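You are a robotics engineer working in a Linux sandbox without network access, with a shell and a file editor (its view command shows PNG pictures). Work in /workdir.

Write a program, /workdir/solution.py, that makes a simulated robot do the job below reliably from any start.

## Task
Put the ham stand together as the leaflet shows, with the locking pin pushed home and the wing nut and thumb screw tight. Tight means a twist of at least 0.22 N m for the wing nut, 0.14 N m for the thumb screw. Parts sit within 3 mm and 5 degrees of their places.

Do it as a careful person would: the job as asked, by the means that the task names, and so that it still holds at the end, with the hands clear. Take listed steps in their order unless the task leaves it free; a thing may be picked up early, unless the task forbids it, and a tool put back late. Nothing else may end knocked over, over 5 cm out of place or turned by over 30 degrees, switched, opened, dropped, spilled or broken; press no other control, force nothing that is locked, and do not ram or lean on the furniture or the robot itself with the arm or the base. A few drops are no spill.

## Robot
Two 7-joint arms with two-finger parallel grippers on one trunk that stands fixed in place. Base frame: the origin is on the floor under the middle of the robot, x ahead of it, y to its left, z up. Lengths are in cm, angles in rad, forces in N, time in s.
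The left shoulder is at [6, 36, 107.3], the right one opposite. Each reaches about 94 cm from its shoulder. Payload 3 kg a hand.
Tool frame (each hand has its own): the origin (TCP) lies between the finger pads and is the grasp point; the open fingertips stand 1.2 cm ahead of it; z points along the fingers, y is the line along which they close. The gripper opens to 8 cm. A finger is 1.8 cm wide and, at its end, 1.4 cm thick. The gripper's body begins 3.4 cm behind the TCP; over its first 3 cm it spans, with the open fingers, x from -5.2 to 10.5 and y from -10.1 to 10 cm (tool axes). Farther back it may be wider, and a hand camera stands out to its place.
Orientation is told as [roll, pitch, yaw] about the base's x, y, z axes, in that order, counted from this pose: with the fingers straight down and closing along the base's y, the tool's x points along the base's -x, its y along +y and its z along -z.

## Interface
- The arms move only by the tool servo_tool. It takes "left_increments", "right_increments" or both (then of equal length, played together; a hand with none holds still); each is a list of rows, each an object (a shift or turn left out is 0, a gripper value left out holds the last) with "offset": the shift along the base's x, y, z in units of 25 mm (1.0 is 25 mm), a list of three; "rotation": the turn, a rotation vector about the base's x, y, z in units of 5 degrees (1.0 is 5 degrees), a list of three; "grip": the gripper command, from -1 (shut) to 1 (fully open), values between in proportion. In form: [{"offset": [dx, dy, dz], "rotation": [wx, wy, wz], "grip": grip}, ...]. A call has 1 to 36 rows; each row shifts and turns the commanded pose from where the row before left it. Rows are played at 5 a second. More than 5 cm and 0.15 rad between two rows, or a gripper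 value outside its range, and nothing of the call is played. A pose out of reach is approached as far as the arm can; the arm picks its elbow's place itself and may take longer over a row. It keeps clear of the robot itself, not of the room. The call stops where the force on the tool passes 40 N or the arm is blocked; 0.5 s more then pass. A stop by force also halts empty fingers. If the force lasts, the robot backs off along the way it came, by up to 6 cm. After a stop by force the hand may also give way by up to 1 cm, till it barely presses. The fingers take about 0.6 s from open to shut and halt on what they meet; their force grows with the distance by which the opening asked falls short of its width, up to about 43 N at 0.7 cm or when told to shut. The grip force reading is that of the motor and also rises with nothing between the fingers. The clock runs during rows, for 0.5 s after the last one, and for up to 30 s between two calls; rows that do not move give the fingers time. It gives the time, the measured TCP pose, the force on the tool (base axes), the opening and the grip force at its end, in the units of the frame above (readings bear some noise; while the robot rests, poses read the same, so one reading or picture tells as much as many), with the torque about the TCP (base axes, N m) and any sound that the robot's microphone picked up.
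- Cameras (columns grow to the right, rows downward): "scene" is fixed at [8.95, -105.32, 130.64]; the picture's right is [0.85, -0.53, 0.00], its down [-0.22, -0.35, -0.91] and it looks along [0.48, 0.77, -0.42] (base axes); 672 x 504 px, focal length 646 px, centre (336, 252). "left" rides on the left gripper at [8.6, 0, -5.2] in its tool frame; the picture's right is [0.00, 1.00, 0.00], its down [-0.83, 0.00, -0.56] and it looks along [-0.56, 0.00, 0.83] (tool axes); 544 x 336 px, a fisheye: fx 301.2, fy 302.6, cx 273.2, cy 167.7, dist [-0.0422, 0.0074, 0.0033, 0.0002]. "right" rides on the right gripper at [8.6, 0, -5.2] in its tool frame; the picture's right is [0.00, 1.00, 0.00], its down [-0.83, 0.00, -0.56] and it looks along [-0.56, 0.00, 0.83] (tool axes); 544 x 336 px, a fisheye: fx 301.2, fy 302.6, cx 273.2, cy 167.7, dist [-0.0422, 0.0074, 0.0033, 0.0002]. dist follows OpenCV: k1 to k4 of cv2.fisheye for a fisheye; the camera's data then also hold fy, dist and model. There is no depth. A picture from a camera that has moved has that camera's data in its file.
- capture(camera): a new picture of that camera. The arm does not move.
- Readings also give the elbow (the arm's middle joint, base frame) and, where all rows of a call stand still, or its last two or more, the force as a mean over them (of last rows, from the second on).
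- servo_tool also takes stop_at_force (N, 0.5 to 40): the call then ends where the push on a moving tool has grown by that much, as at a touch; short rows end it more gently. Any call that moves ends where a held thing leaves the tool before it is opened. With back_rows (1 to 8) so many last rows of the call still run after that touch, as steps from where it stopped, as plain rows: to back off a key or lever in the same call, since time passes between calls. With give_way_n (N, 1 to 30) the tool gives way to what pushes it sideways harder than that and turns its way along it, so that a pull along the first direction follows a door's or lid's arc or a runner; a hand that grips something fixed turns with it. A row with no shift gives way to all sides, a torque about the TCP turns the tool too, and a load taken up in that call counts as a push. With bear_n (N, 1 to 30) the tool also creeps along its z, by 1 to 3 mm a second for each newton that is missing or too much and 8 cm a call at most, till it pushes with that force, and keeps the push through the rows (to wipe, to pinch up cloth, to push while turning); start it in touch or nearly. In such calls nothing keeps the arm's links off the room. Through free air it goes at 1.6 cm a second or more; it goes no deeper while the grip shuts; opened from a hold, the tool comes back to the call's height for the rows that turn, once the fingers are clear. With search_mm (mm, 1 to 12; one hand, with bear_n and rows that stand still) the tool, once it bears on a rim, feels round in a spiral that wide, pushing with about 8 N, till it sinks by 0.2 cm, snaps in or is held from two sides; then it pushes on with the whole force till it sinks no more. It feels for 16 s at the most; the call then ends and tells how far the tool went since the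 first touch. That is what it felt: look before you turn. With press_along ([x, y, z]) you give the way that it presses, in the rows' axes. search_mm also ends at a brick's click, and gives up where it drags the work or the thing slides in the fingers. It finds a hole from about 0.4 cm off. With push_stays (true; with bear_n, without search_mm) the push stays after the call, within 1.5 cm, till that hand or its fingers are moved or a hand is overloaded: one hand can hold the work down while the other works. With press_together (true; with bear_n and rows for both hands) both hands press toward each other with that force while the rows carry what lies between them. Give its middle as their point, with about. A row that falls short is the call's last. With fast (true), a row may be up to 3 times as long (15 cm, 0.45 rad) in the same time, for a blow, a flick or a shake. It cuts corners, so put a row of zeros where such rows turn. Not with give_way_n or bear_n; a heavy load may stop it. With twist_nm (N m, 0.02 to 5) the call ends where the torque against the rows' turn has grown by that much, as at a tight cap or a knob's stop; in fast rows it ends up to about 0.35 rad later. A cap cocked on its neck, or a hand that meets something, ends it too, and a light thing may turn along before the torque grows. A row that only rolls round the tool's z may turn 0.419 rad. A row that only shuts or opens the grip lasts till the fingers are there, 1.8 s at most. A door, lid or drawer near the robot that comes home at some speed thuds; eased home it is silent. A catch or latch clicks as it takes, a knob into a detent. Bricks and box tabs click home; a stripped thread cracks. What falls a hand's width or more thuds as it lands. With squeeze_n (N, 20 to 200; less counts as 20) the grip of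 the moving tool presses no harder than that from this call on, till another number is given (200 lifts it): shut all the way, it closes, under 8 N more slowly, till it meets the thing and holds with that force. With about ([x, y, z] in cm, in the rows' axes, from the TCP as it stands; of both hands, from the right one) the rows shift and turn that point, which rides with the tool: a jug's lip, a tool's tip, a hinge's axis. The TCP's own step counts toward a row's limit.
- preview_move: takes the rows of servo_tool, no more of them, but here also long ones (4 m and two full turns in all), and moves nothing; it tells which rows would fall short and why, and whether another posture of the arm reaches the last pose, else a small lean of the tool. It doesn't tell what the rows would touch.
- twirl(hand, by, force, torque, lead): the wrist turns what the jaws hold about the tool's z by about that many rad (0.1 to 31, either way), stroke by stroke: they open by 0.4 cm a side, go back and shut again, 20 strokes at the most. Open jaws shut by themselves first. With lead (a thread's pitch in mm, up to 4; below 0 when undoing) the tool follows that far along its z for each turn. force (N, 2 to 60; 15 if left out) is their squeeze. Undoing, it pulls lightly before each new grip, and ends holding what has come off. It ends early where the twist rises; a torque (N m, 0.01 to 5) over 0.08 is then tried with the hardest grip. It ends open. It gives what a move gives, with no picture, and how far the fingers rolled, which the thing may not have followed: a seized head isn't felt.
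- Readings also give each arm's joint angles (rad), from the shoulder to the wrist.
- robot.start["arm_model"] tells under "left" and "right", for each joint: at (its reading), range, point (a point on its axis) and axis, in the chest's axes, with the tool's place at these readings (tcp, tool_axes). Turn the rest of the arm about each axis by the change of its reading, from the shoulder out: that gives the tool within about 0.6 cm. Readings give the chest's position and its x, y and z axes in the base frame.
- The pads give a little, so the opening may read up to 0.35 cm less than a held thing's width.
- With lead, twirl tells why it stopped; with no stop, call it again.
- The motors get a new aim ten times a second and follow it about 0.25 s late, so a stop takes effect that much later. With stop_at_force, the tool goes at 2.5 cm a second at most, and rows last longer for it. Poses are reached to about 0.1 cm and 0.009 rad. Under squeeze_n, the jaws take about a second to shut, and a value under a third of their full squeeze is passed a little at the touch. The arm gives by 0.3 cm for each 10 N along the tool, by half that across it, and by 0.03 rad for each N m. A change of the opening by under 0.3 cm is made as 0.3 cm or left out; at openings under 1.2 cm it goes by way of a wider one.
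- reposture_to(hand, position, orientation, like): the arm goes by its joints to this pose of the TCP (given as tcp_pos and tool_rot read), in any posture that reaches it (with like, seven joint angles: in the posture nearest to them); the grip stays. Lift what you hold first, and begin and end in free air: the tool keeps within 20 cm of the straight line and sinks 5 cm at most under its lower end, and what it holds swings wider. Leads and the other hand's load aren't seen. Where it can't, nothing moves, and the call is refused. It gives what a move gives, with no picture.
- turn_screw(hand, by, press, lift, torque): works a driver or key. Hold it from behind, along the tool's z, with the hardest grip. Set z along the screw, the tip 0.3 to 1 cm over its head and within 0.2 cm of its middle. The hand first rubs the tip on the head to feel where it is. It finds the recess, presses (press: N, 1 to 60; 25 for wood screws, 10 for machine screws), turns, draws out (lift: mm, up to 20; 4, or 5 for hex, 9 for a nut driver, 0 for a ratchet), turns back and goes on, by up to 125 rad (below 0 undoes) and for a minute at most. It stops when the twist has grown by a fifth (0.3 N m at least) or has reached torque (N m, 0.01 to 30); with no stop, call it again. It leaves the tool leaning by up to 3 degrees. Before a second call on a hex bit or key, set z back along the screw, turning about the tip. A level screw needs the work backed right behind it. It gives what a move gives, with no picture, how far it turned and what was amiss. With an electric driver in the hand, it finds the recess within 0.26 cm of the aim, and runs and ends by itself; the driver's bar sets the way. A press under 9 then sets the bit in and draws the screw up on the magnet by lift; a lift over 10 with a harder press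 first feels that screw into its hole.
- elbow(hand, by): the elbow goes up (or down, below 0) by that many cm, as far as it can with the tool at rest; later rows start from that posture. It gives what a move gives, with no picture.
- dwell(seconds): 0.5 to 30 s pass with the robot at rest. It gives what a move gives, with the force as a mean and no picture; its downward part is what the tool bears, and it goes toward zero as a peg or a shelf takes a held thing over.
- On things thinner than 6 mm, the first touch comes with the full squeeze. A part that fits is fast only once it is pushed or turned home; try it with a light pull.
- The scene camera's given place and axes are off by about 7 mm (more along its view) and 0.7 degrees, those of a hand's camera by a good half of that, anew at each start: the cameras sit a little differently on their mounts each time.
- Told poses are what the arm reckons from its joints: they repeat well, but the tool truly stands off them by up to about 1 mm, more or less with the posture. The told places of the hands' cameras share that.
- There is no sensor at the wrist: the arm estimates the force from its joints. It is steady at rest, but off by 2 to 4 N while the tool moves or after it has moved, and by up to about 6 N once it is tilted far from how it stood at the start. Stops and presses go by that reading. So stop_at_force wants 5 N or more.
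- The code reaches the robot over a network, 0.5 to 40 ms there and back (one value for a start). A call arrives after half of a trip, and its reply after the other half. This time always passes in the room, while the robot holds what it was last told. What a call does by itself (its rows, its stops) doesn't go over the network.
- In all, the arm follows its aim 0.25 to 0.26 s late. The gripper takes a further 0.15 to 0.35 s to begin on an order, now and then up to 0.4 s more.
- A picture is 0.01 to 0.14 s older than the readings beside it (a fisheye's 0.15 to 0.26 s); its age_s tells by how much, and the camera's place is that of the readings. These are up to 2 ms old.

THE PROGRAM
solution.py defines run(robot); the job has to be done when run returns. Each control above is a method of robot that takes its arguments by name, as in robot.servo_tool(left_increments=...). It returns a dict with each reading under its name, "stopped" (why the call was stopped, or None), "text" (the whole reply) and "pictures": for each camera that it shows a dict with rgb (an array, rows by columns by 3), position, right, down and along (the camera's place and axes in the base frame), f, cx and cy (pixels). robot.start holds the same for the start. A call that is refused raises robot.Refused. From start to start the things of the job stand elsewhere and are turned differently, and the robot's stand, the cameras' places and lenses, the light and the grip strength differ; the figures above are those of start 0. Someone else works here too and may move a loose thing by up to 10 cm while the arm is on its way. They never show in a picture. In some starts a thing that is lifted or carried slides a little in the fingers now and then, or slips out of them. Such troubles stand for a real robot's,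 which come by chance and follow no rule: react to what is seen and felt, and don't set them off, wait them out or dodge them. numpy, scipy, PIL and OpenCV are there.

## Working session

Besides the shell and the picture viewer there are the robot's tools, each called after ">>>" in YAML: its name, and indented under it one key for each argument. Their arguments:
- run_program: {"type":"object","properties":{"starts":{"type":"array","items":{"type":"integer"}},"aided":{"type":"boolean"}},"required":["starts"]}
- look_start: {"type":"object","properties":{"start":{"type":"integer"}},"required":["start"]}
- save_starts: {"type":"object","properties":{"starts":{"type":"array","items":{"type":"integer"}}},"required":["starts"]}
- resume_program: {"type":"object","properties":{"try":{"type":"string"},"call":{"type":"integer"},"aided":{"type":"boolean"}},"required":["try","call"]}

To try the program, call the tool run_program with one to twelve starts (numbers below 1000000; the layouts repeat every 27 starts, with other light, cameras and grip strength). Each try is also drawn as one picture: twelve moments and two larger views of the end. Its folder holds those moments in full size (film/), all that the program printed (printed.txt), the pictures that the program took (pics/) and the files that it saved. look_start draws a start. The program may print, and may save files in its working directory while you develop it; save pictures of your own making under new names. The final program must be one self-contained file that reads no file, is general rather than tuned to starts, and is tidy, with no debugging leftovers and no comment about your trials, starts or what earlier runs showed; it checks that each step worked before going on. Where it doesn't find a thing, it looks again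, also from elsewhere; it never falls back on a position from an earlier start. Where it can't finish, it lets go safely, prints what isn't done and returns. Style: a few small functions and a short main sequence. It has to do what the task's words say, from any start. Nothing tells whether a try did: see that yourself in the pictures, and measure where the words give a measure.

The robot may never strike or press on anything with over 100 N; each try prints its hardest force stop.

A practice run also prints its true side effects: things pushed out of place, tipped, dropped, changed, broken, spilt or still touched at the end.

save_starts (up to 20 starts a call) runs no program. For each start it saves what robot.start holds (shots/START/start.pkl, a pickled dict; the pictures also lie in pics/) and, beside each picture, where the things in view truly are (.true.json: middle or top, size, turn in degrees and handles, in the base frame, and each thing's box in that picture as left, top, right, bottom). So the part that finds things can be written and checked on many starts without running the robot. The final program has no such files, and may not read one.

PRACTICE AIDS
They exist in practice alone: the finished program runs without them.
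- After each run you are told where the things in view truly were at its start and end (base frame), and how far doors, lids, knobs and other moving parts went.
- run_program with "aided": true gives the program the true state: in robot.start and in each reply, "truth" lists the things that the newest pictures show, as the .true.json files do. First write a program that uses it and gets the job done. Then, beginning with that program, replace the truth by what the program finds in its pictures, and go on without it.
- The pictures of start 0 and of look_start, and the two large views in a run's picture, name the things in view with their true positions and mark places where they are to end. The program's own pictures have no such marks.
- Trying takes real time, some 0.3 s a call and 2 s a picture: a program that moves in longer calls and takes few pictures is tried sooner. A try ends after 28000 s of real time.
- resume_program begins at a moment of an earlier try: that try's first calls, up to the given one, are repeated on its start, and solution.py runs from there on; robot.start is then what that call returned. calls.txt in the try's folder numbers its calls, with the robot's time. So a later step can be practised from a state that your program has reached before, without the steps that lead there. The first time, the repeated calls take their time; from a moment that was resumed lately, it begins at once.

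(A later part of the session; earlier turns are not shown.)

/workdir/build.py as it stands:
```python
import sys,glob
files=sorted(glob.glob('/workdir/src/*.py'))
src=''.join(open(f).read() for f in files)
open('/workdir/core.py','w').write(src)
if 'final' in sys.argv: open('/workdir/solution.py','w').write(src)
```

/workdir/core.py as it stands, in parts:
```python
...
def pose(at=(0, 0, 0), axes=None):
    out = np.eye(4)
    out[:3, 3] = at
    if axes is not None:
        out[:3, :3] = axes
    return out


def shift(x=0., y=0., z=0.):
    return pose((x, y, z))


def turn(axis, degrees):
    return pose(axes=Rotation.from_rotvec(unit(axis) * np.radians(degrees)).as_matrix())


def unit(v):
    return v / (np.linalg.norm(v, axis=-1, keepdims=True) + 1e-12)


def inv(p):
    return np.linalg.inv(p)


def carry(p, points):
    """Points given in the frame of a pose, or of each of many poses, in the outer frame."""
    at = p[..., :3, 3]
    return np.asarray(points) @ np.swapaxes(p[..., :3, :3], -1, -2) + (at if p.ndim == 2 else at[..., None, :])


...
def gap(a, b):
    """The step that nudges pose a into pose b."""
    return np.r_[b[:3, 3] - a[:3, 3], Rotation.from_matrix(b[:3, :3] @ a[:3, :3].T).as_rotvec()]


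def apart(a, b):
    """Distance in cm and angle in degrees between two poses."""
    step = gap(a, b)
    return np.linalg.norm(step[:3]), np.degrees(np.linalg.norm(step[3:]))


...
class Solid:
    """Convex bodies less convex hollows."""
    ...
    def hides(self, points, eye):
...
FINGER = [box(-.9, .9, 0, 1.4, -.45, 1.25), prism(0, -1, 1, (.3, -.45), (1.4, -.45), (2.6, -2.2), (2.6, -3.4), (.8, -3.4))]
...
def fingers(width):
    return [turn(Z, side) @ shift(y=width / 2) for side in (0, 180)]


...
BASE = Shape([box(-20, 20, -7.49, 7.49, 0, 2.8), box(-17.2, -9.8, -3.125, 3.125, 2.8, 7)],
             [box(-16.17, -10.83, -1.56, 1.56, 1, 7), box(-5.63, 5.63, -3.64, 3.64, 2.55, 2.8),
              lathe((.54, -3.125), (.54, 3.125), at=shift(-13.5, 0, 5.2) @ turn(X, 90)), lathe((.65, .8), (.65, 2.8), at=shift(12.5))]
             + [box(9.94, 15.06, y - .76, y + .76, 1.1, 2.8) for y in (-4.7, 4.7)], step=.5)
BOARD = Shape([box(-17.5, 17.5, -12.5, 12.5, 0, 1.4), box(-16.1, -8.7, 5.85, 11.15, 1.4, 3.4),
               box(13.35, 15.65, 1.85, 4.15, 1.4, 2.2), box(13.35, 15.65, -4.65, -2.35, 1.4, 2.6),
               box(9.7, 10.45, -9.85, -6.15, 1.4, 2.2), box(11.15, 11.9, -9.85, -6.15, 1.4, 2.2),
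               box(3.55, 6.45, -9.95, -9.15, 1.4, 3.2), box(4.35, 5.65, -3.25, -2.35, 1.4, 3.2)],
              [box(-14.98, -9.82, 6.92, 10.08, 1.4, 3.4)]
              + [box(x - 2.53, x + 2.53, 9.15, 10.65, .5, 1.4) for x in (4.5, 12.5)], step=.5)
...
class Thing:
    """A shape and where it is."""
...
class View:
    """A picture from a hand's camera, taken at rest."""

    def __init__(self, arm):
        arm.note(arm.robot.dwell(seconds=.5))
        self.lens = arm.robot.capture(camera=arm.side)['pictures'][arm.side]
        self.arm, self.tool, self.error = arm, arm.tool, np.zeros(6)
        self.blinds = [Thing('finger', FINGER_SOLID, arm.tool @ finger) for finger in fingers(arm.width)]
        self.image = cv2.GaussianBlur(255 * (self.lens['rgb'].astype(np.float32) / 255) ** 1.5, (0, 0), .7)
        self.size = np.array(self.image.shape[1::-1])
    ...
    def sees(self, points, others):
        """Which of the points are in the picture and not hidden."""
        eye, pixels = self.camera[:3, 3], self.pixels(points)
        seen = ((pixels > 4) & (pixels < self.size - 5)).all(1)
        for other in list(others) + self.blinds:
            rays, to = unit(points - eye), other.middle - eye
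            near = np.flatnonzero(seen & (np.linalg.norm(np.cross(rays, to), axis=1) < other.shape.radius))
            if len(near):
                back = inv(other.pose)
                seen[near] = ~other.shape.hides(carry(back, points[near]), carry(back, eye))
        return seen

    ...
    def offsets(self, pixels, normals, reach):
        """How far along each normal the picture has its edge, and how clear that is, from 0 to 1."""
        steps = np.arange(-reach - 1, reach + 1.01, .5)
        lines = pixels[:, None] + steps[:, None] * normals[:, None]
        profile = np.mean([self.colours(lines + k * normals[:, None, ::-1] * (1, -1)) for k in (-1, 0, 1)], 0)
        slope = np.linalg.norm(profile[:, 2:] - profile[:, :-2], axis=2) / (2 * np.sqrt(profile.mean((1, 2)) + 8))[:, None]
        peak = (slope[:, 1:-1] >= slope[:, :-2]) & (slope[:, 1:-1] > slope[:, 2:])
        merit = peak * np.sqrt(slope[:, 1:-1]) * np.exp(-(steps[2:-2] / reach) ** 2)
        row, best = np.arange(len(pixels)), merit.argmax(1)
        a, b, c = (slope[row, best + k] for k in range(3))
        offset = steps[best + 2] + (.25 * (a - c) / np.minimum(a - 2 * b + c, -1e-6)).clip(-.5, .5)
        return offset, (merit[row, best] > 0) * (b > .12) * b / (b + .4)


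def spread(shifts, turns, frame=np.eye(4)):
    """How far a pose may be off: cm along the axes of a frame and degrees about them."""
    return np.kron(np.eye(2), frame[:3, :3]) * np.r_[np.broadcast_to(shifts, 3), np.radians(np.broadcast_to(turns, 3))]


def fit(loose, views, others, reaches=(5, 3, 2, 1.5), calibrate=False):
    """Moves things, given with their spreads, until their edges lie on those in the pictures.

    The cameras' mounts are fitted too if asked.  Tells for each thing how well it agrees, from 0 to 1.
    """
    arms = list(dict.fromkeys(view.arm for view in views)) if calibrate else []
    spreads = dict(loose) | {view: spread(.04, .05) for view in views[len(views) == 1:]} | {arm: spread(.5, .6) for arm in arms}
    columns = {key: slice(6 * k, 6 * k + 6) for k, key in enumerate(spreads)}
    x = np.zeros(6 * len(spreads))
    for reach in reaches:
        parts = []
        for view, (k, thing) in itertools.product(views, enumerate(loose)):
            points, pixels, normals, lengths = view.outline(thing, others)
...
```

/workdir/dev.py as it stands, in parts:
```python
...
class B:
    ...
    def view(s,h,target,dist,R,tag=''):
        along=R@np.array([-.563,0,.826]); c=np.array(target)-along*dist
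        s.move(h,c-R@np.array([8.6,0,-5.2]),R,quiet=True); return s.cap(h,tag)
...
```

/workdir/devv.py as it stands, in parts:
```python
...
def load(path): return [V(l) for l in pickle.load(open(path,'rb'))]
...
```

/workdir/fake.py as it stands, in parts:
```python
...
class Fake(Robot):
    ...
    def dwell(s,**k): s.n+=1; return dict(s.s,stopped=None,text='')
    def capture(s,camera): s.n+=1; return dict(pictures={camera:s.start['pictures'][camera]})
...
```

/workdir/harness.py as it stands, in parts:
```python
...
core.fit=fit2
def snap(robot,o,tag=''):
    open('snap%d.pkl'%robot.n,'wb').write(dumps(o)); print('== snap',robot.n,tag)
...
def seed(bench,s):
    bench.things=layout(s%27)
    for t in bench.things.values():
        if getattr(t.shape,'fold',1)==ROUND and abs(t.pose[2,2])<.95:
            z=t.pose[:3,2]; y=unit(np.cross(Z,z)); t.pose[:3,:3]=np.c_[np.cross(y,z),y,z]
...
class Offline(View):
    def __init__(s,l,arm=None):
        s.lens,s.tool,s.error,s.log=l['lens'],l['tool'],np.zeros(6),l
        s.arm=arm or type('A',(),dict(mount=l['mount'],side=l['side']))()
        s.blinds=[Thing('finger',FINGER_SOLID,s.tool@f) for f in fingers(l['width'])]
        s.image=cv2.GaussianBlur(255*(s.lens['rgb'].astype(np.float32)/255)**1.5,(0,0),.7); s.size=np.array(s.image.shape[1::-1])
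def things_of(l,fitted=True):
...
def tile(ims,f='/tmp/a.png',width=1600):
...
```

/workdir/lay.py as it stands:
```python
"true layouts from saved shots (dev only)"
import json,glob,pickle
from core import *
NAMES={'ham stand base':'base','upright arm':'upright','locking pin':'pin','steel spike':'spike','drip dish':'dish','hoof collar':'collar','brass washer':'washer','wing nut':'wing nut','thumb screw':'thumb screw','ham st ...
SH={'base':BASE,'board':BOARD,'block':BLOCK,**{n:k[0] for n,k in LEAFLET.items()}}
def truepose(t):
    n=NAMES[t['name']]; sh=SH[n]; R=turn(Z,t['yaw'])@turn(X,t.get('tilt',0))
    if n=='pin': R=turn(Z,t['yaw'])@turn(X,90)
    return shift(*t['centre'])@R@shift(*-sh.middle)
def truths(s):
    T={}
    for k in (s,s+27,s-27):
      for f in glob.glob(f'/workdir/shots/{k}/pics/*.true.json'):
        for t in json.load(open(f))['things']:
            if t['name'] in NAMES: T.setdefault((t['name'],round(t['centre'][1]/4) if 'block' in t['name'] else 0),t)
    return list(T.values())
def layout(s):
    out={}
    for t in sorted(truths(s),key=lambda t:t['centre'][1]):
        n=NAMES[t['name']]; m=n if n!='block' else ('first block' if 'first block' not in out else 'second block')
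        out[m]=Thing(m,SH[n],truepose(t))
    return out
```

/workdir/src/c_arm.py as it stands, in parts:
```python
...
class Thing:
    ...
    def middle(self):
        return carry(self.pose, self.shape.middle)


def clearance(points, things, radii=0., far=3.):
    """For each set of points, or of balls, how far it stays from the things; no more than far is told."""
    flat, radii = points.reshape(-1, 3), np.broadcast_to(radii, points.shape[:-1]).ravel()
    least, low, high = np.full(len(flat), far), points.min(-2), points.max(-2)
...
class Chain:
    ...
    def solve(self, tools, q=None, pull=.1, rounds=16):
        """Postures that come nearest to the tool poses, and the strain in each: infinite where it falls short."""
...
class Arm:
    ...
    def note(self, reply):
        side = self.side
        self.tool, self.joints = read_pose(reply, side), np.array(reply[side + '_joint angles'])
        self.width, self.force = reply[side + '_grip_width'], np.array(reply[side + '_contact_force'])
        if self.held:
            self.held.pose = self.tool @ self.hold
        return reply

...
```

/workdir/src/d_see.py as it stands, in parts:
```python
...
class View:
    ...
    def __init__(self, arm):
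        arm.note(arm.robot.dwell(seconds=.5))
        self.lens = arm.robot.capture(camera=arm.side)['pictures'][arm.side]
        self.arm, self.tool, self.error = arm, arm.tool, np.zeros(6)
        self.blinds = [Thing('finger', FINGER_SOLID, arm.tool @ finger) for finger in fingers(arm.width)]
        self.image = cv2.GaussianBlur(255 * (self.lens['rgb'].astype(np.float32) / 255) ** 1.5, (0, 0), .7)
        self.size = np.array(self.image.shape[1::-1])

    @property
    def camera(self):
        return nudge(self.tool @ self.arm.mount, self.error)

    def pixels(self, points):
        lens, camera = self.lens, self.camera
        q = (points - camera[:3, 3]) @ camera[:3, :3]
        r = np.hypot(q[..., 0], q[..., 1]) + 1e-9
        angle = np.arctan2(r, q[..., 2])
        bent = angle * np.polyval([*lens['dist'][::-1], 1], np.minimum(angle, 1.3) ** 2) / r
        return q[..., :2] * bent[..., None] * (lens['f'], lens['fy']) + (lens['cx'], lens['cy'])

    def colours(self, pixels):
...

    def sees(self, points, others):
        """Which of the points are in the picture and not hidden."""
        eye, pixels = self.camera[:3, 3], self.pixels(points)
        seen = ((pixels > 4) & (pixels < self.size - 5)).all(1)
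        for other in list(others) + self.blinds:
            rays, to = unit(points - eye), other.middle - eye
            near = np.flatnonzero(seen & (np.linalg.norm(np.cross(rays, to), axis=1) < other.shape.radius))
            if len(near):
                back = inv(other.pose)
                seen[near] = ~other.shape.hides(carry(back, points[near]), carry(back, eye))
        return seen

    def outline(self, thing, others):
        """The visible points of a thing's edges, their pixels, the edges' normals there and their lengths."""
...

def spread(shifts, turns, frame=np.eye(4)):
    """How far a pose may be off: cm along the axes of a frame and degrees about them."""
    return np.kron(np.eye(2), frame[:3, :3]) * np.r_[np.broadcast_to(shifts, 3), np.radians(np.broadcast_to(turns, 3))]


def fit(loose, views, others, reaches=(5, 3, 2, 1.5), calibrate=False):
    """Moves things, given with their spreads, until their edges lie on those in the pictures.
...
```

View /tmp/a.png

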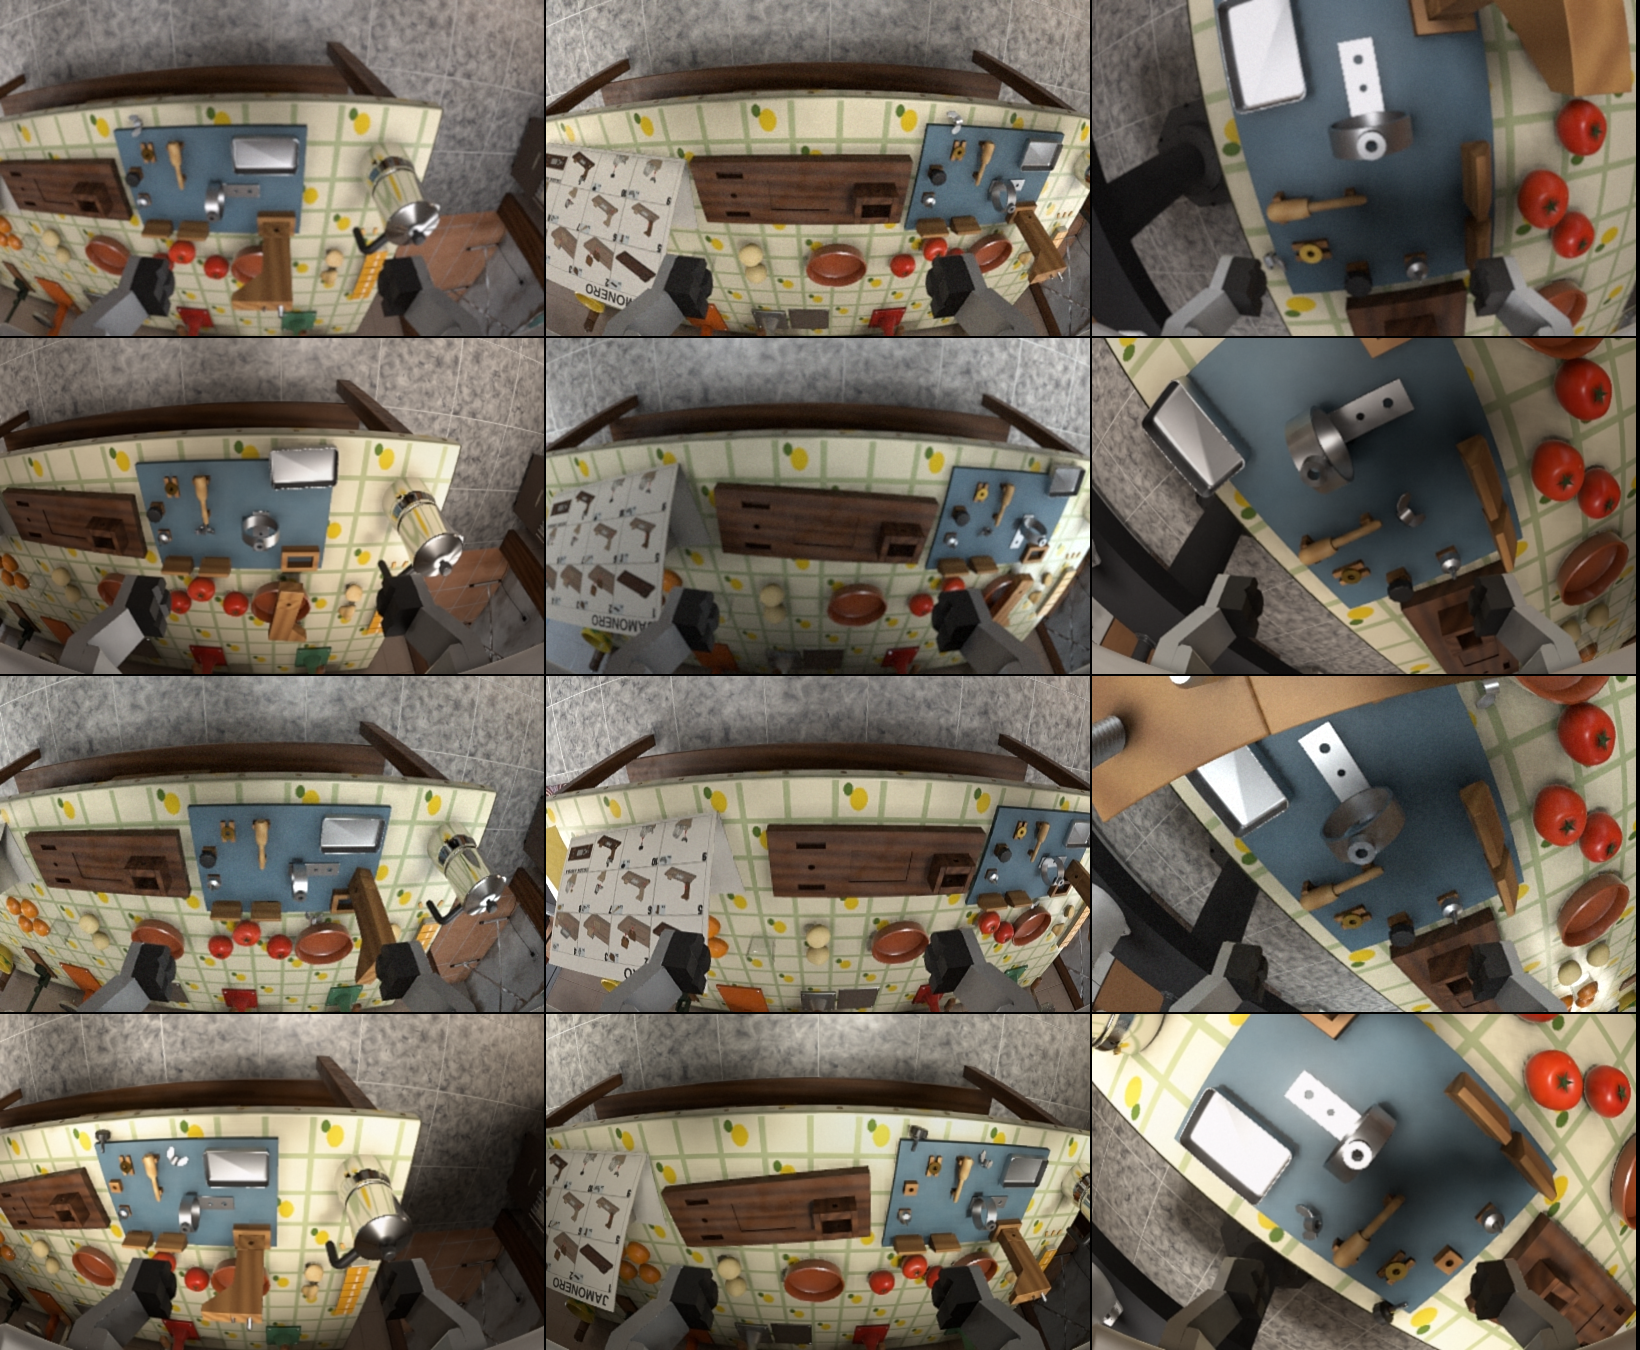

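```bash
cd /workdir; python - <<'EOF'
p='/workdir/src/d_see.py'; s=open(p).read()
s=s.replace('''        self.size = np.array(self.image.shape[1::-1])
''','''        self.size, self.maps = np.array(self.image.shape[1::-1]), {}
''')
s=s.replace('''        lens, camera = self.lens, self.camera
        q = (points - camera[:3, 3]) @ camera[:3, :3]
        r = np.hypot(q[..., 0], q[..., 1]) + 1e-9
        angle = np.arctan2(r, q[..., 2])
        bent = angle * np.polyval([*lens['dist'][::-1], 1], np.minimum(angle, 1.3) ** 2) / r
        return q[..., :2] * bent[..., None] * (lens['f'], lens['fy']) + (lens['cx'], lens['cy'])
''','''        return np.stack(self.project(*np.moveaxis(carry(inv(self.camera), points), -1, 0)), -1)

    def project(self, x, y, z):
        """The columns and rows of points that are given in the camera's frame."""
        lens, r = self.lens, np.sqrt(x * x + y * y) + 1e-6
        angle = np.arctan2(r, z)
        square, bent = np.minimum(angle, 1.3) ** 2, 0
        for k in lens['dist'][::-1]:
            bent = (bent + float(k)) * square
        bent = (bent + 1) * angle / r
        return x * bent * float(lens['f']) + float(lens['cx']), y * bent * float(lens['fy']) + float(lens['cy'])
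''')
s=s.replace('''

def spread(''','''
    def edge_maps(self, reach):
        """For eight directions: how much more of such an edge lies within reach of a pixel than is usual there."""
        if reach not in self.maps:
            rows, columns = np.gradient(self.image, axis=(0, 1))
            slope = (columns + 1j * rows) / np.sqrt(cv2.blur(self.image.mean(2), (9, 9)) + 8)[..., None]
            doubled = (slope ** 2).sum(2)
            size, grid = np.sqrt(abs(doubled)).astype(np.float32), np.mgrid[:self.size[1], :self.size[0]]
            across = np.array([np.sin(np.angle(doubled) / 2), np.cos(np.angle(doubled) / 2)])
            crest = np.all([size >= cv2.remap(size, *(grid + k * across).astype(np.float32)[::-1], cv2.INTER_LINEAR) for k in (1, -1)], 0)
            maps = []
            for k in range(8):
                edges = crest * (size > .12) * size / (size + .4) * np.exp(3 * (np.cos(np.angle(doubled) - k * np.pi / 4) - 1))
                near = cv2.dilate(edges.astype(np.float32), cv2.getStructuringElement(cv2.MORPH_ELLIPSE, (2 * reach + 1,) * 2))
                maps.append(cv2.GaussianBlur(near, (0, 0), reach / 3) - cv2.GaussianBlur(near, (0, 0), 4 * reach) * USUAL - BIAS)
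            free = np.pad(np.ones(self.size[::-1] - 4, np.uint8), 2)
            for blind, body in itertools.product(self.blinds, FINGER):
                cv2.fillConvexPoly(free, cv2.convexHull(self.pixels(carry(blind.pose, body)).astype(np.int32)), 0)
            self.maps[reach] = np.array(maps) * free
        return self.maps[reach]

    def matches(self, thing, shifts, step, count=40):
        """For each shift of a thing, the edge maps' values along its outline."""
        rows = thing.shape.outline(carry(inv(thing.pose), self.camera[:3, 3]))
        lengths = np.cumsum(rows[:, 12])
        rows = rows[np.searchsorted(lengths, (np.arange(count) + .5) / count * lengths[-1])]
        back = inv(self.camera)
        points, ends = (carry(back @ thing.pose, rows[:, :3] + k * rows[:, 3:6]).T for k in (0, .01))
        along = np.subtract(self.project(*ends), self.project(*points))
        bins = np.round(np.arctan2(along[0], -along[1]) * 8 / np.pi).astype(np.int32) % 8
        maps = self.edge_maps(int(np.clip(.6 * step * self.lens['f'] / np.linalg.norm(carry(back, thing.middle)) + .5, 2, 5)))
        columns, lines = self.project(*(points[:, None].astype(np.float32) + (back[:3, :3] @ shifts.T).astype(np.float32)[..., None]))
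        width, height = map(int, self.size)
        return maps.take((bins * height + (lines + .5).clip(0, height - 1).astype(np.int32)) * width + (columns + .5).clip(0, width - 1).astype(np.int32))


USUAL, BIAS = .7, .05


def search(shape, poses, shifts, step, views, count=12):
    """The different poses, out of all poses with all shifts, at which a shape's edges match the pictures best."""
    found = []
    cells = np.unique(np.floor((shifts - shifts.min(0)) / max(10, 1.2 * shape.radius)), axis=0, return_inverse=True)[1]
    for cell, at in itertools.product(range(cells.max() + 1), poses):
        near = shifts[cells == cell]
        thing = Thing('', shape, shift(*near.mean(0)) @ at)
        values = [view.matches(thing, near - near.mean(0), step) for view in views if view.covers(thing.middle)]
        if values:
            values = np.hstack(values)
            scores = values.sum(1) / np.sqrt((values != 0).sum(1) + 40)
            found += [(scores[k], shift(*near[k]) @ at) for k in np.argsort(-scores)[:2]]
    best = []
    for score, at in sorted(found, key=lambda pair: -pair[0]):
        if len(best) == count:
            break
        if all(mismatch(shape, at, other) > 2.5 * step for other in best):
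            best.append(at)
    return best


def mismatch(shape, a, b):
    """How far at most the points of a shape are from their like in another pose."""
    corners = shape.corners[::1 + len(shape.corners) // 24]
    return np.linalg.norm(carry(a, corners)[:, None] - carry(b, shape.corners), axis=2).min(1).max()


def spread(''')
s=s.replace('''    def sees(self''','''    def covers(self, point, margin=50):
        pixel = self.pixels(point)
        return ((pixel > -margin) & (pixel < self.size + margin)).all()

    def sees(self''')
open(p,'w').write(s)
p='/workdir/harness.py'; s=open(p).read()
s=s.replace("s.size=np.array(s.image.shape[1::-1])","s.size=np.array(s.image.shape[1::-1]); s.maps={}")
open(p,'w').write(s)
EOF
python build.py
cat > p1.py <<'EOF'
"survey dataset helpers"
from harness import *
STARTS=[1,2,3,6,8,9,14,17,18,21,24,26]
def data(s,run='027'):
    L=pickle.load(open('/workdir/runs/%s_start%d/log.pkl'%(run,s),'rb')); arms={}
    for l in L: arms.setdefault(l['side'],type('A',(),dict(mount=l['mount'],side=l['side']))())
    T=layout(s%27); b=type('B',(),{})(); seed(b,s)
    return [Offline(l,arms[l['side']]) for l in L],b.things
def grid(x0,x1,y0,y1,z,step): return np.array([(x,y,z) for x in np.arange(x0,x1,step) for y in np.arange(y0,y1,step)])
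def yaws(shape,rests,step,fold=1): return [turn(Z,a)@r for r in rests for a in np.linspace(0,360,int(6.3*shape.radius/step),endpoint=False)]
if __name__=='__main__':
  for s in STARTS:
    V,T=data(s); out=[]
    for n,sh,area in(('board',BOARD,(55,90,-10,45)),('base',BASE,(55,90,-50,5))):
        t0=time.time(); c=search(sh,yaws(sh,[np.eye(4)],1.2),grid(*area,80,1.2),1.2,V[:2],5); t1=time.time(); r=[]
        for p in c:
            t=Thing(n,sh,p); sc=fit({t:spread((1,1,.5),(.3,.3,3))},V[:2],[],reaches=(6,4,3,2))[0]; r.append('%.2f(%.1f %.0f)'%(sc,*apart(t.pose,T[n].pose)))
        print(s,n,'%.1f %.1f'%(t1-t0,time.time()-t1),*r)
EOF
python p1.py
```

```text
1 board 3.8 0.2 0.42(0.7 0) 0.27(1.2 5) 0.26(4.2 179) 0.27(0.4 179) 0.21(5.5 177)
1 base 2.8 0.2 0.55(0.6 0) 0.44(0.6 180) 0.24(1.9 9) 0.25(31.1 176) 0.25(30.6 92)
2 board 3.8 0.2 0.54(0.6 0) 0.25(0.9 178) 0.25(1.8 7) 0.26(1.4 5) 0.29(0.4 179)
2 base 2.9 0.2 0.52(0.6 0) 0.27(0.6 4) 0.27(0.5 4) 0.20(2.5 10) 0.27(0.3 178)
3 board 3.8 0.2 0.49(0.4 0) 0.20(5.9 173) 0.23(0.6 8) 0.28(4.5 180) 0.20(5.7 175)
3 base 2.8 0.2 0.55(0.3 0) 0.25(1.7 6) 0.25(1.5 7) 0.29(17.0 180) 0.43(0.3 180)
6 board 3.8 0.2 0.30(0.7 1) 0.27(4.8 90) 0.27(1.2 5) 0.26(1.1 5) 0.27(0.5 180)
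6 base 2.9 0.2 0.31(1.2 0) 0.29(0.4 3) 0.26(1.4 179) 0.19(15.9 177) 0.18(16.3 11)
8 board 3.8 0.2 0.46(1.0 1) 0.28(1.1 5) 0.31(1.0 180) 0.19(31.1 179) 0.20(18.9 22)
8 base 2.9 0.2 0.48(0.7 0) 0.34(1.0 3) 0.24(1.1 177) 0.36(0.7 180) 0.22(2.7 11)
9 board 3.9 0.2 0.33(0.9 3) 0.30(0.5 4) 0.23(5.9 176) 0.27(26.0 97) 0.22(3.6 9)
9 base 2.9 0.2 0.40(0.7 1) 0.57(0.7 1) 0.46(0.9 179) 0.29(1.9 176) 0.21(14.8 177)
14 board 3.9 0.2 0.33(0.4 2) 0.22(5.5 178) 0.25(1.2 5) 0.26(1.9 6) 0.23(6.8 176)
14 base 3.0 0.2 0.56(0.4 0) 0.42(0.5 180) 0.22(3.3 11) 0.36(0.4 2) 0.35(3.7 180)
17 board 4.1 0.2 0.36(1.2 1) 0.29(0.9 4) 0.35(1.5 179) 0.24(32.8 180) 0.23(1.2 7)
17 base 3.0 0.2 0.43(0.7 0) 0.25(0.6 178) 0.24(1.0 4) 0.22(13.0 179) 0.19(2.5 175)
18 board 4.0 0.2 0.46(0.8 0) 0.29(0.6 3) 0.33(0.9 180) 0.28(1.6 5) 0.20(4.3 99)
18 base 3.2 0.2 0.53(0.7 0) 0.40(0.6 180) 0.23(2.2 8) 0.38(5.0 0) 0.25(0.3 7)
21 board 4.1 0.2 0.46(0.6 0) 0.39(0.7 1) 0.34(0.5 180) 0.29(35.8 0) 0.23(2.6 175)
21 base 3.1 0.2 0.49(0.4 1) 0.32(0.6 2) 0.40(0.5 179) 0.22(2.0 8) 0.23(14.3 178)
24 board 4.0 0.2 0.32(0.4 2) 0.38(0.2 1) 0.22(9.1 102) 0.33(0.6 180) 0.27(13.9 178)
24 base 3.1 0.2 0.62(0.2 0) 0.26(1.6 7) 0.26(0.6 4) 0.47(0.2 180) 0.36(4.8 180)
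26 board 4.1 0.2 0.56(0.7 0) 0.29(0.7 3) 0.26(1.3 8) 0.28(5.6 179) 0.30(4.6 180)
26 base 3.1 0.2 0.53(0.4 1) 0.45(0.6 179) 0.23(2.0 13) 0.33(0.8 4) 0.26(1.1 4)
```

```bash
cd /workdir; cat > src/d_see.py <<'EOF'


# ---------------------------------------------------------------- seeing

FINGER_SOLID = Solid(FINGER)
DICE = np.random.default_rng(0).normal(size=(1500, 6)) * np.linspace(0, 1, 1500)[:, None] ** .15


class View:
    """A picture from a hand's camera, taken at rest."""

    def __init__(self, arm):
        arm.note(arm.robot.dwell(seconds=.5))
        self.lens = arm.robot.capture(camera=arm.side)['pictures'][arm.side]
        self.arm, self.tool, self.error = arm, arm.tool, np.zeros(6)
        self.blinds = [Thing('finger', FINGER_SOLID, arm.tool @ finger) for finger in fingers(arm.width)]
        self.image = cv2.GaussianBlur(255 * (self.lens['rgb'].astype(np.float32) / 255) ** 1.5, (0, 0), .7)
        self.size, self.maps = np.array(self.image.shape[1::-1]), {}

    @property
    def camera(self):
        return nudge(self.tool @ self.arm.mount, self.error) if self.error.any() else self.tool @ self.arm.mount

    def project(self, x, y, z):
        """The columns and rows of points that are given in the camera's frame."""
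        lens, r = self.lens, np.sqrt(x * x + y * y) + 1e-6
        angle = np.arctan2(r, z)
        square, bent = np.minimum(angle, 1.3) ** 2, 0
        for k in lens['dist'][::-1]:
            bent = (bent + float(k)) * square
        bent = (bent + 1) * angle / r
        return x * bent * float(lens['f']) + float(lens['cx']), y * bent * float(lens['fy']) + float(lens['cy'])

    def pixels(self, points):
        return np.stack(self.project(*carry(inv(self.camera), points).T), -1)

    def covers(self, points, margin):
        pixels = self.pixels(points)
        return ((pixels > -margin) & (pixels < self.size - 1 + margin)).all(-1)

    def sees(self, points, others):
        """Which of the points are in the picture and not hidden."""
        eye, seen = self.camera[:3, 3], self.covers(points, -4)
        rays = unit(points - eye)
        for other in list(others) + self.blinds:
            to = other.middle - eye
            near = np.flatnonzero(seen & (to @ to - (rays @ to) ** 2 < other.shape.radius ** 2))
            if len(near):
                back = inv(other.pose)
                seen[near] = ~other.shape.hides(carry(back, points[near]), carry(back, eye))
        return seen

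    def outline(self, thing, others=None):
        """The points of a thing's edges that it and the others don't hide, their pixels, the edges' normals and lengths."""
        rows = thing.shape.outline(carry(inv(thing.pose), self.camera[:3, 3]))
        if others is not None:
            rows = rows[self.sees(carry(thing.pose, rows[:, :3]), [other for other in others if other is not thing])]
        points = carry(thing.pose, rows[:, :3])
        pixels = self.pixels(points)
        along = (self.pixels(points + .01 * rows[:, 3:6] @ thing.pose[:3, :3].T) - pixels) * 100
        return points, pixels, unit(along)[:, ::-1] * (1, -1), np.linalg.norm(along, axis=1) * rows[:, 12]

    def offsets(self, pixels, normals, reach):
        """How far along each normal the picture has its edge, and how clear that is, from 0 to 1."""
        steps = np.arange(-reach - 1, reach + 1.01, .5)
        lines = pixels[:, None] + steps[:, None] * normals[:, None]
        lines = [(lines + k * normals[:, None, ::-1] * (1, -1)).astype(np.float32) for k in (-1, 0, 1)]
        profile = np.mean([cv2.remap(self.image, line, None, cv2.INTER_LINEAR, borderMode=cv2.BORDER_REPLICATE) for line in lines], 0)
        slope = np.linalg.norm(profile[:, 2:] - profile[:, :-2], axis=2) / (2 * np.sqrt(profile.mean((1, 2)) + 8))[:, None]
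        peak = (slope[:, 1:-1] >= slope[:, :-2]) & (slope[:, 1:-1] > slope[:, 2:])
        merit = peak * np.sqrt(slope[:, 1:-1]) * np.exp(-(steps[2:-2] / reach) ** 2)
        row, best = np.arange(len(pixels)), merit.argmax(1)
        a, b, c = (slope[row, best + k] for k in range(3))
        offset = steps[best + 2] + (.25 * (a - c) / np.minimum(a - 2 * b + c, -1e-6)).clip(-.5, .5)
        return offset, (merit[row, best] > 0) * (b > .12) * b / (b + .4)

    def edge_maps(self, reach):
        """For eight directions: how much more of such an edge lies within reach of a pixel than is usual there."""
        if reach not in self.maps:
            rows, columns = np.gradient(self.image, axis=(0, 1))
            square = ((columns + 1j * rows) ** 2).sum(2) / (cv2.blur(self.image.mean(2), (9, 9)) + 8)
            slope, angle = np.sqrt(abs(square)).astype(np.float32), np.angle(square) / 2
            grid, across = np.mgrid[:self.size[1], :self.size[0]][::-1], np.array([np.cos(angle), np.sin(angle)])
            crest = np.all([slope >= cv2.remap(slope, *(grid + k * across).astype(np.float32), cv2.INTER_LINEAR) for k in (1, -1)], 0)
            maps = []
            for way in np.arange(8) * np.pi / 8:
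                edges = crest * (slope > .12) * slope / (slope + .4) * np.exp(-6 * np.sin(angle - way) ** 2)
                near = cv2.dilate(edges.astype(np.float32), cv2.getStructuringElement(cv2.MORPH_ELLIPSE, (2 * reach - 1,) * 2))
                maps.append(cv2.GaussianBlur(near, (0, 0), .3 + reach / 3) - .7 * cv2.GaussianBlur(near, (0, 0), 4 * reach) - .03)
            self.maps[reach] = np.pad(np.array(maps)[:, 2:-2, 2:-2], ((0, 0), (2, 2), (2, 2)))
        return self.maps[reach]

    def matches(self, thing, steps, blur, count, others=None):
        """The edge maps' values at so many points of a thing's outline, after each of many small steps of it."""
        points, _, normals, lengths = self.outline(thing, others)
        if lengths.sum() < 20:
            return np.zeros((len(steps), 0), np.float32)
        picks = np.searchsorted(np.cumsum(lengths), np.arange(.5, count) / count * lengths.sum())
        points, ways = points[picks], np.round(np.arctan2(*normals[picks].T[::-1]) * 8 / np.pi).astype(np.int32) % 8
        back, (width, height) = inv(self.camera), map(int, self.size)
        maps = self.edge_maps(int(np.clip(blur * self.lens['f'] / np.linalg.norm(carry(back, thing.middle)) + 1, 2, 5)))
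        rates = np.concatenate([np.tile(np.eye(3)[:, None], (1, count, 1)), np.cross(np.eye(3)[:, None], points - thing.middle)])
        rates = np.concatenate([rates @ back[:3, :3].T, carry(back, points)[None]]).transpose(2, 0, 1)
        columns, rows = self.project(*np.c_[steps, np.ones(len(steps))].astype(np.float32) @ rates.astype(np.float32))
        columns, rows = ((at + .5).clip(0, most - 1).astype(np.int32) for at, most in ((columns, width), (rows, height)))
        return maps.take((ways * height + rows) * width + columns)


def merits(thing, steps, views, *options):
    """How strongly the pictures speak for a thing after each of many steps."""
    values = np.hstack([np.zeros((len(steps), 0), np.float32)] + [view.matches(thing, steps, *options) for view in views])
    return values.sum(1) / np.sqrt((values != 0).sum(1) + 40)


def search(shape, poses, spots, step, views, count):
    """So many different poses, out of all poses at all spots, in which a shape matches the pictures best."""
    found, best = [], []
    cells = np.unique(np.floor((spots - spots.min(0)) / max(13, 1.2 * shape.radius)), axis=0, return_inverse=True)[1]
    for near in (spots[cells == cell] for cell in range(cells.max() + 1)):
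        seeing = [view for view in views if view.covers(near, 0).any()]
        for at in poses:
            scores = merits(Thing('', shape, shift(*near.mean(0)) @ at), np.c_[near - near.mean(0), 0 * near], seeing, .6 * step, 40)
            found += [(scores[k], near[k], at) for k in np.argsort(-scores)[:3]]
    for _, spot, at in sorted(found, key=lambda entry: -entry[0]):
        if all(mismatch(shape, shift(*spot) @ at, other) > 2.5 * step for other in best):
            best.append(shift(*spot) @ at)
            if len(best) == count:
                break
    return best


def mismatch(shape, a, b):
    """How far at most the corners of a shape in one pose are from any in another."""
    corners = shape.corners[::1 + len(shape.corners) // 24]
    return np.linalg.norm(carry(a, corners)[:, None] - carry(b, shape.corners), axis=2).min(1).max()


def spread(shifts, turns, frame=np.eye(4)):
    """How far a pose may be off: cm along the axes of a frame and degrees about them."""
    return np.kron(np.eye(2), frame[:3, :3]) * np.r_[np.broadcast_to(shifts, 3), np.radians(np.broadcast_to(turns, 3))]


def snap(thing, loose, views, others):
    """Moves a thing, within its spread, to about where its edges match the pictures best."""
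    x = np.zeros(6)
    for scale in (1.3, .6, .3):
        steps = scale * DICE
        scores = merits(thing, steps @ loose.T, views, .3 * scale * abs(loose[:3]).max(), 100, others) - .03 * ((x + steps) ** 2).sum(1)
        x += steps[scores.argmax()]
        thing.nudge(loose @ steps[scores.argmax()])


def fit(loose, views, others, reaches=(4, 3, 2, 1.5), calibrate=False):
    """Moves things, given with their spreads, until their edges lie on those in the pictures.

    The cameras' mounts are fitted too if asked.  Tells for each thing how well it agrees, from 0 to 1.
    """
    arms = list(dict.fromkeys(view.arm for view in views)) if calibrate else []
    spreads = dict(loose) | {view: spread(.04, .05) for view in views[len(views) == 1:]} | {arm: spread(.5, .6) for arm in arms}
    columns = {key: slice(6 * k, 6 * k + 6) for k, key in enumerate(spreads)}
    x, scores = np.zeros(6 * len(spreads)), np.zeros(len(loose))
    for reach in reaches:
        parts = []
        for view, (k, thing) in itertools.product(views, enumerate(loose)):
            points, pixels, normals, lengths = view.outline(thing, others)
            if len(points):
                pull = np.stack([((view.pixels(points + .01 * e) - pixels) * normals).sum(1) * 100 for e in np.eye(3)], 1)
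                rates = np.zeros((len(points), len(x)))
                about_eye = -np.c_[pull, np.cross(points - view.camera[:3, 3], pull)]
                for key, rate in ((thing, np.c_[pull, np.cross(points - thing.middle, pull)]), (view, about_eye),
                                  (view.arm, about_eye @ np.kron(np.eye(2), view.tool[:3, :3]))):
                    if key in spreads:
                        rates[:, columns[key]] = rate @ spreads[key]
                parts.append((rates, *view.offsets(pixels, normals, reach), np.minimum(lengths / 4, 1), np.full(len(points), k)))
        if not parts:
            break
        rates, offsets, clear, lengths, owners = map(np.concatenate, zip(*parts))
        step = np.zeros(len(x))
        for _ in range(6):
            weights = clear * lengths / (1 + ((offsets - rates @ step) / (reach / 3)) ** 2) ** 2
            step = np.linalg.solve(rates.T @ (rates * weights[:, None]) + np.eye(len(x)), rates.T @ (weights * offsets) - x)
        x += step
        for key in spreads:
            change = spreads[key] @ step[columns[key]]
            if key in loose:
                key.nudge(change)
            elif key in arms:
                key.mount = nudge(key.mount, change)
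            else:
                key.error = key.error + change
        hits = clear * lengths * np.exp(-(offsets - rates @ step) ** 2)
        scores = np.bincount(owners, hits, len(loose)) / (np.bincount(owners, lengths, len(loose)) + 5)
    for view in views:
        view.error = np.zeros(6)
    return scores
EOF
python - <<'EOF'
p='/workdir/src/c_arm.py'; s=open(p).read()
s=s.replace('''        return carry(self.pose, self.shape.middle)
''','''        return carry(self.pose, self.shape.middle)

    def nudge(self, step):
        """Shifts it and turns it about its middle."""
        self.pose = nudge(self.pose @ shift(*self.shape.middle), step) @ shift(*-self.shape.middle)
''')
open(p,'w').write(s)
p='/workdir/src/d_see.py'; s=open(p).read(); s=s.replace('def snap(','def settle_on(' if 0 else 'def rough_fit('); open(p,'w').write(s)
p='/workdir/p1.py'; s=open(p).read()
s=s.replace("sc=fit({t:spread((1,1,.5),(.3,.3,3))},V[:2],[],reaches=(6,4,3,2))[0]","sp=spread((.7,.7,.4),(.3,.3,2)); rough_fit(t,sp,V[:2],[]); sc=fit({t:sp},V[:2],[])[0]").replace("V[:2],5)","V[:2],3)")
s=s.replace("r.append('%.2f(%.1f %.0f)'%(sc,*apart(t.pose,T[n].pose)))","r.append('%.2f(%.1f %.0f)'%(sc,*apart(t.pose,T[n].pose))); T.setdefault(n+'0',t)")
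s=s.replace("print(s,n,'%.1f %.1f'%(t1-t0,time.time()-t1),*r)","""out+=r
    t0=time.time(); bb=[T.pop('board0'),T.pop('base0')]; m0=[V[0].arm.mount,V[1].arm.mount]
    sc=fit({t:spread((.5,.5,.02),(.05,.05,2)) for t in bb},V,bb,reaches=(14,10,7,5,3,2,1.5,1.5),calibrate=True)
    print(s,*out,'cal %.1fs'%(time.time()-t0),sc.round(2),*[gap(T[t.name].pose,t.pose)[:3].round(2) for t in bb],*[gap(m,v.arm.mount)[:3].round(2) for m,v in zip(m0,V)])
    pickle.dump(([t.pose for t in bb],[v.arm.mount for v in V[:2]]),open('/tmp/cal%d.pkl'%s,'wb'))""")
open(p,'w').write(s)
EOF
python build.py; python p1.py
```

```text
1 0.45(0.7 0) 0.45(0.6 0) 0.34(0.7 180) 0.55(0.5 0) 0.43(0.6 180) 0.55(0.5 0) cal 0.9s [0.47 0.58] [ 0.    0.01 -0.38] [-0.05 -0.   -0.48] [ 0.14  0.35 -0.3 ] [0.15 0.13 0.08]
2 0.54(0.6 0) 0.54(0.6 0) 0.31(5.5 180) 0.49(0.5 1) 0.49(0.5 0) 0.33(0.8 180) cal 1.0s [0.48 0.53] [ 0.04  0.05 -0.  ] [0.01 0.   0.05] [ 0.39 -0.1   0.06] [ 0.5   0.02 -0.8 ]
3 0.44(0.4 1) 0.44(0.4 0) 0.29(4.9 180) 0.54(0.3 1) 0.55(0.3 1) 0.53(0.4 0) cal 0.9s [0.43 0.57] [ 0.   -0.   -0.37] [-0.02 -0.05 -0.26] [ 0.43 -0.14  0.12] [-0.12  0.04  0.47]
6 0.31(0.7 3) 0.38(0.6 0) 0.26(4.8 1) 0.32(0.3 1) 0.37(0.1 1) 0.29(0.1 179) cal 1.0s [0.32 0.5 ] [-0.27 -0.1   0.27] [ 0.02 -0.06 -0.02] [ 0.05 -0.17 -0.85] [-0.12 -0.34  0.08]
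8 0.43(0.8 1) 0.44(0.8 1) 0.37(0.5 180) 0.47(1.0 0) 0.47(0.7 0) 0.38(1.1 180) cal 0.9s [0.4  0.52] [ 0.04 -0.07 -0.64] [ 0.02  0.04 -0.97] [ 0.25  0.1  -0.33] [0.35 0.14 0.12]
9 0.52(0.7 0) 0.52(0.7 1) 0.32(4.4 0) 0.60(0.8 1) 0.46(0.9 179) 0.28(18.7 86) cal 0.8s [0.47 0.59] [-0.01 -0.02 -0.7 ] [-0.14  0.05 -0.73] [-0.36 -0.33  0.15] [ 0.48 -0.19  0.08]
14 0.46(0.5 0) 0.45(0.4 0) 0.33(4.8 180) 0.56(0.5 0) 0.27(27.3 172) 0.42(0.5 180) cal 0.8s [0.48 0.58] [ 0.01  0.02 -0.17] [ 0.01 -0.01 -0.38] [ 0.26 -0.44 -0.7 ] [-0.38  0.02  0.66]
17 0.41(0.6 0) 0.42(0.6 0) 0.25(35.7 180) 0.41(0.6 0) 0.31(0.6 180) 0.41(0.6 0) cal 0.8s [0.43 0.52] [ 0.01  0.02 -0.57] [-0.02  0.06 -0.52] [ 0.49  0.13 -0.89] [0.27 0.17 0.42]
18 0.54(0.6 1) 0.54(0.6 1) 0.28(4.1 180) 0.47(0.6 0) 0.52(1.5 0) 0.27(30.1 174) cal 0.8s [0.48 0.61] [-0.01  0.03 -0.05] [ 0.01 -0.01  0.11] [0.06 0.46 0.06] [ 0.31  0.23 -0.64]
21 0.44(0.5 0) 0.45(0.5 0) 0.27(35.7 1) 0.43(0.4 1) 0.36(0.7 178) 0.26(16.2 179) cal 0.9s [0.48 0.6 ] [0.03 0.03 0.33] [-0.03  0.02  0.29] [ 0.78 -0.08 -0.34] [-0.23  0.21 -0.08]
24 0.53(0.1 0) 0.53(0.2 0) 0.53(0.1 0) 0.61(0.2 0) 0.61(0.2 0) 0.36(3.2 179) cal 0.8s [0.49 0.58] [ 0.05 -0.04 -0.13] [-0.05 -0.04 -0.12] [-0.2 -0.3  0.6] [0.01 0.32 0.23]
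26 0.54(0.8 0) 0.55(0.7 0) 0.54(0.8 0) 0.50(0.4 1) 0.22(23.6 101) 0.42(1.2 1) cal 0.9s [0.51 0.58] [ 0.04 -0.04 -0.61] [ 0.05 -0.06 -0.42] [ 0.05 -0.12 -0.01] [-0.32 -0.25  0.55]
```

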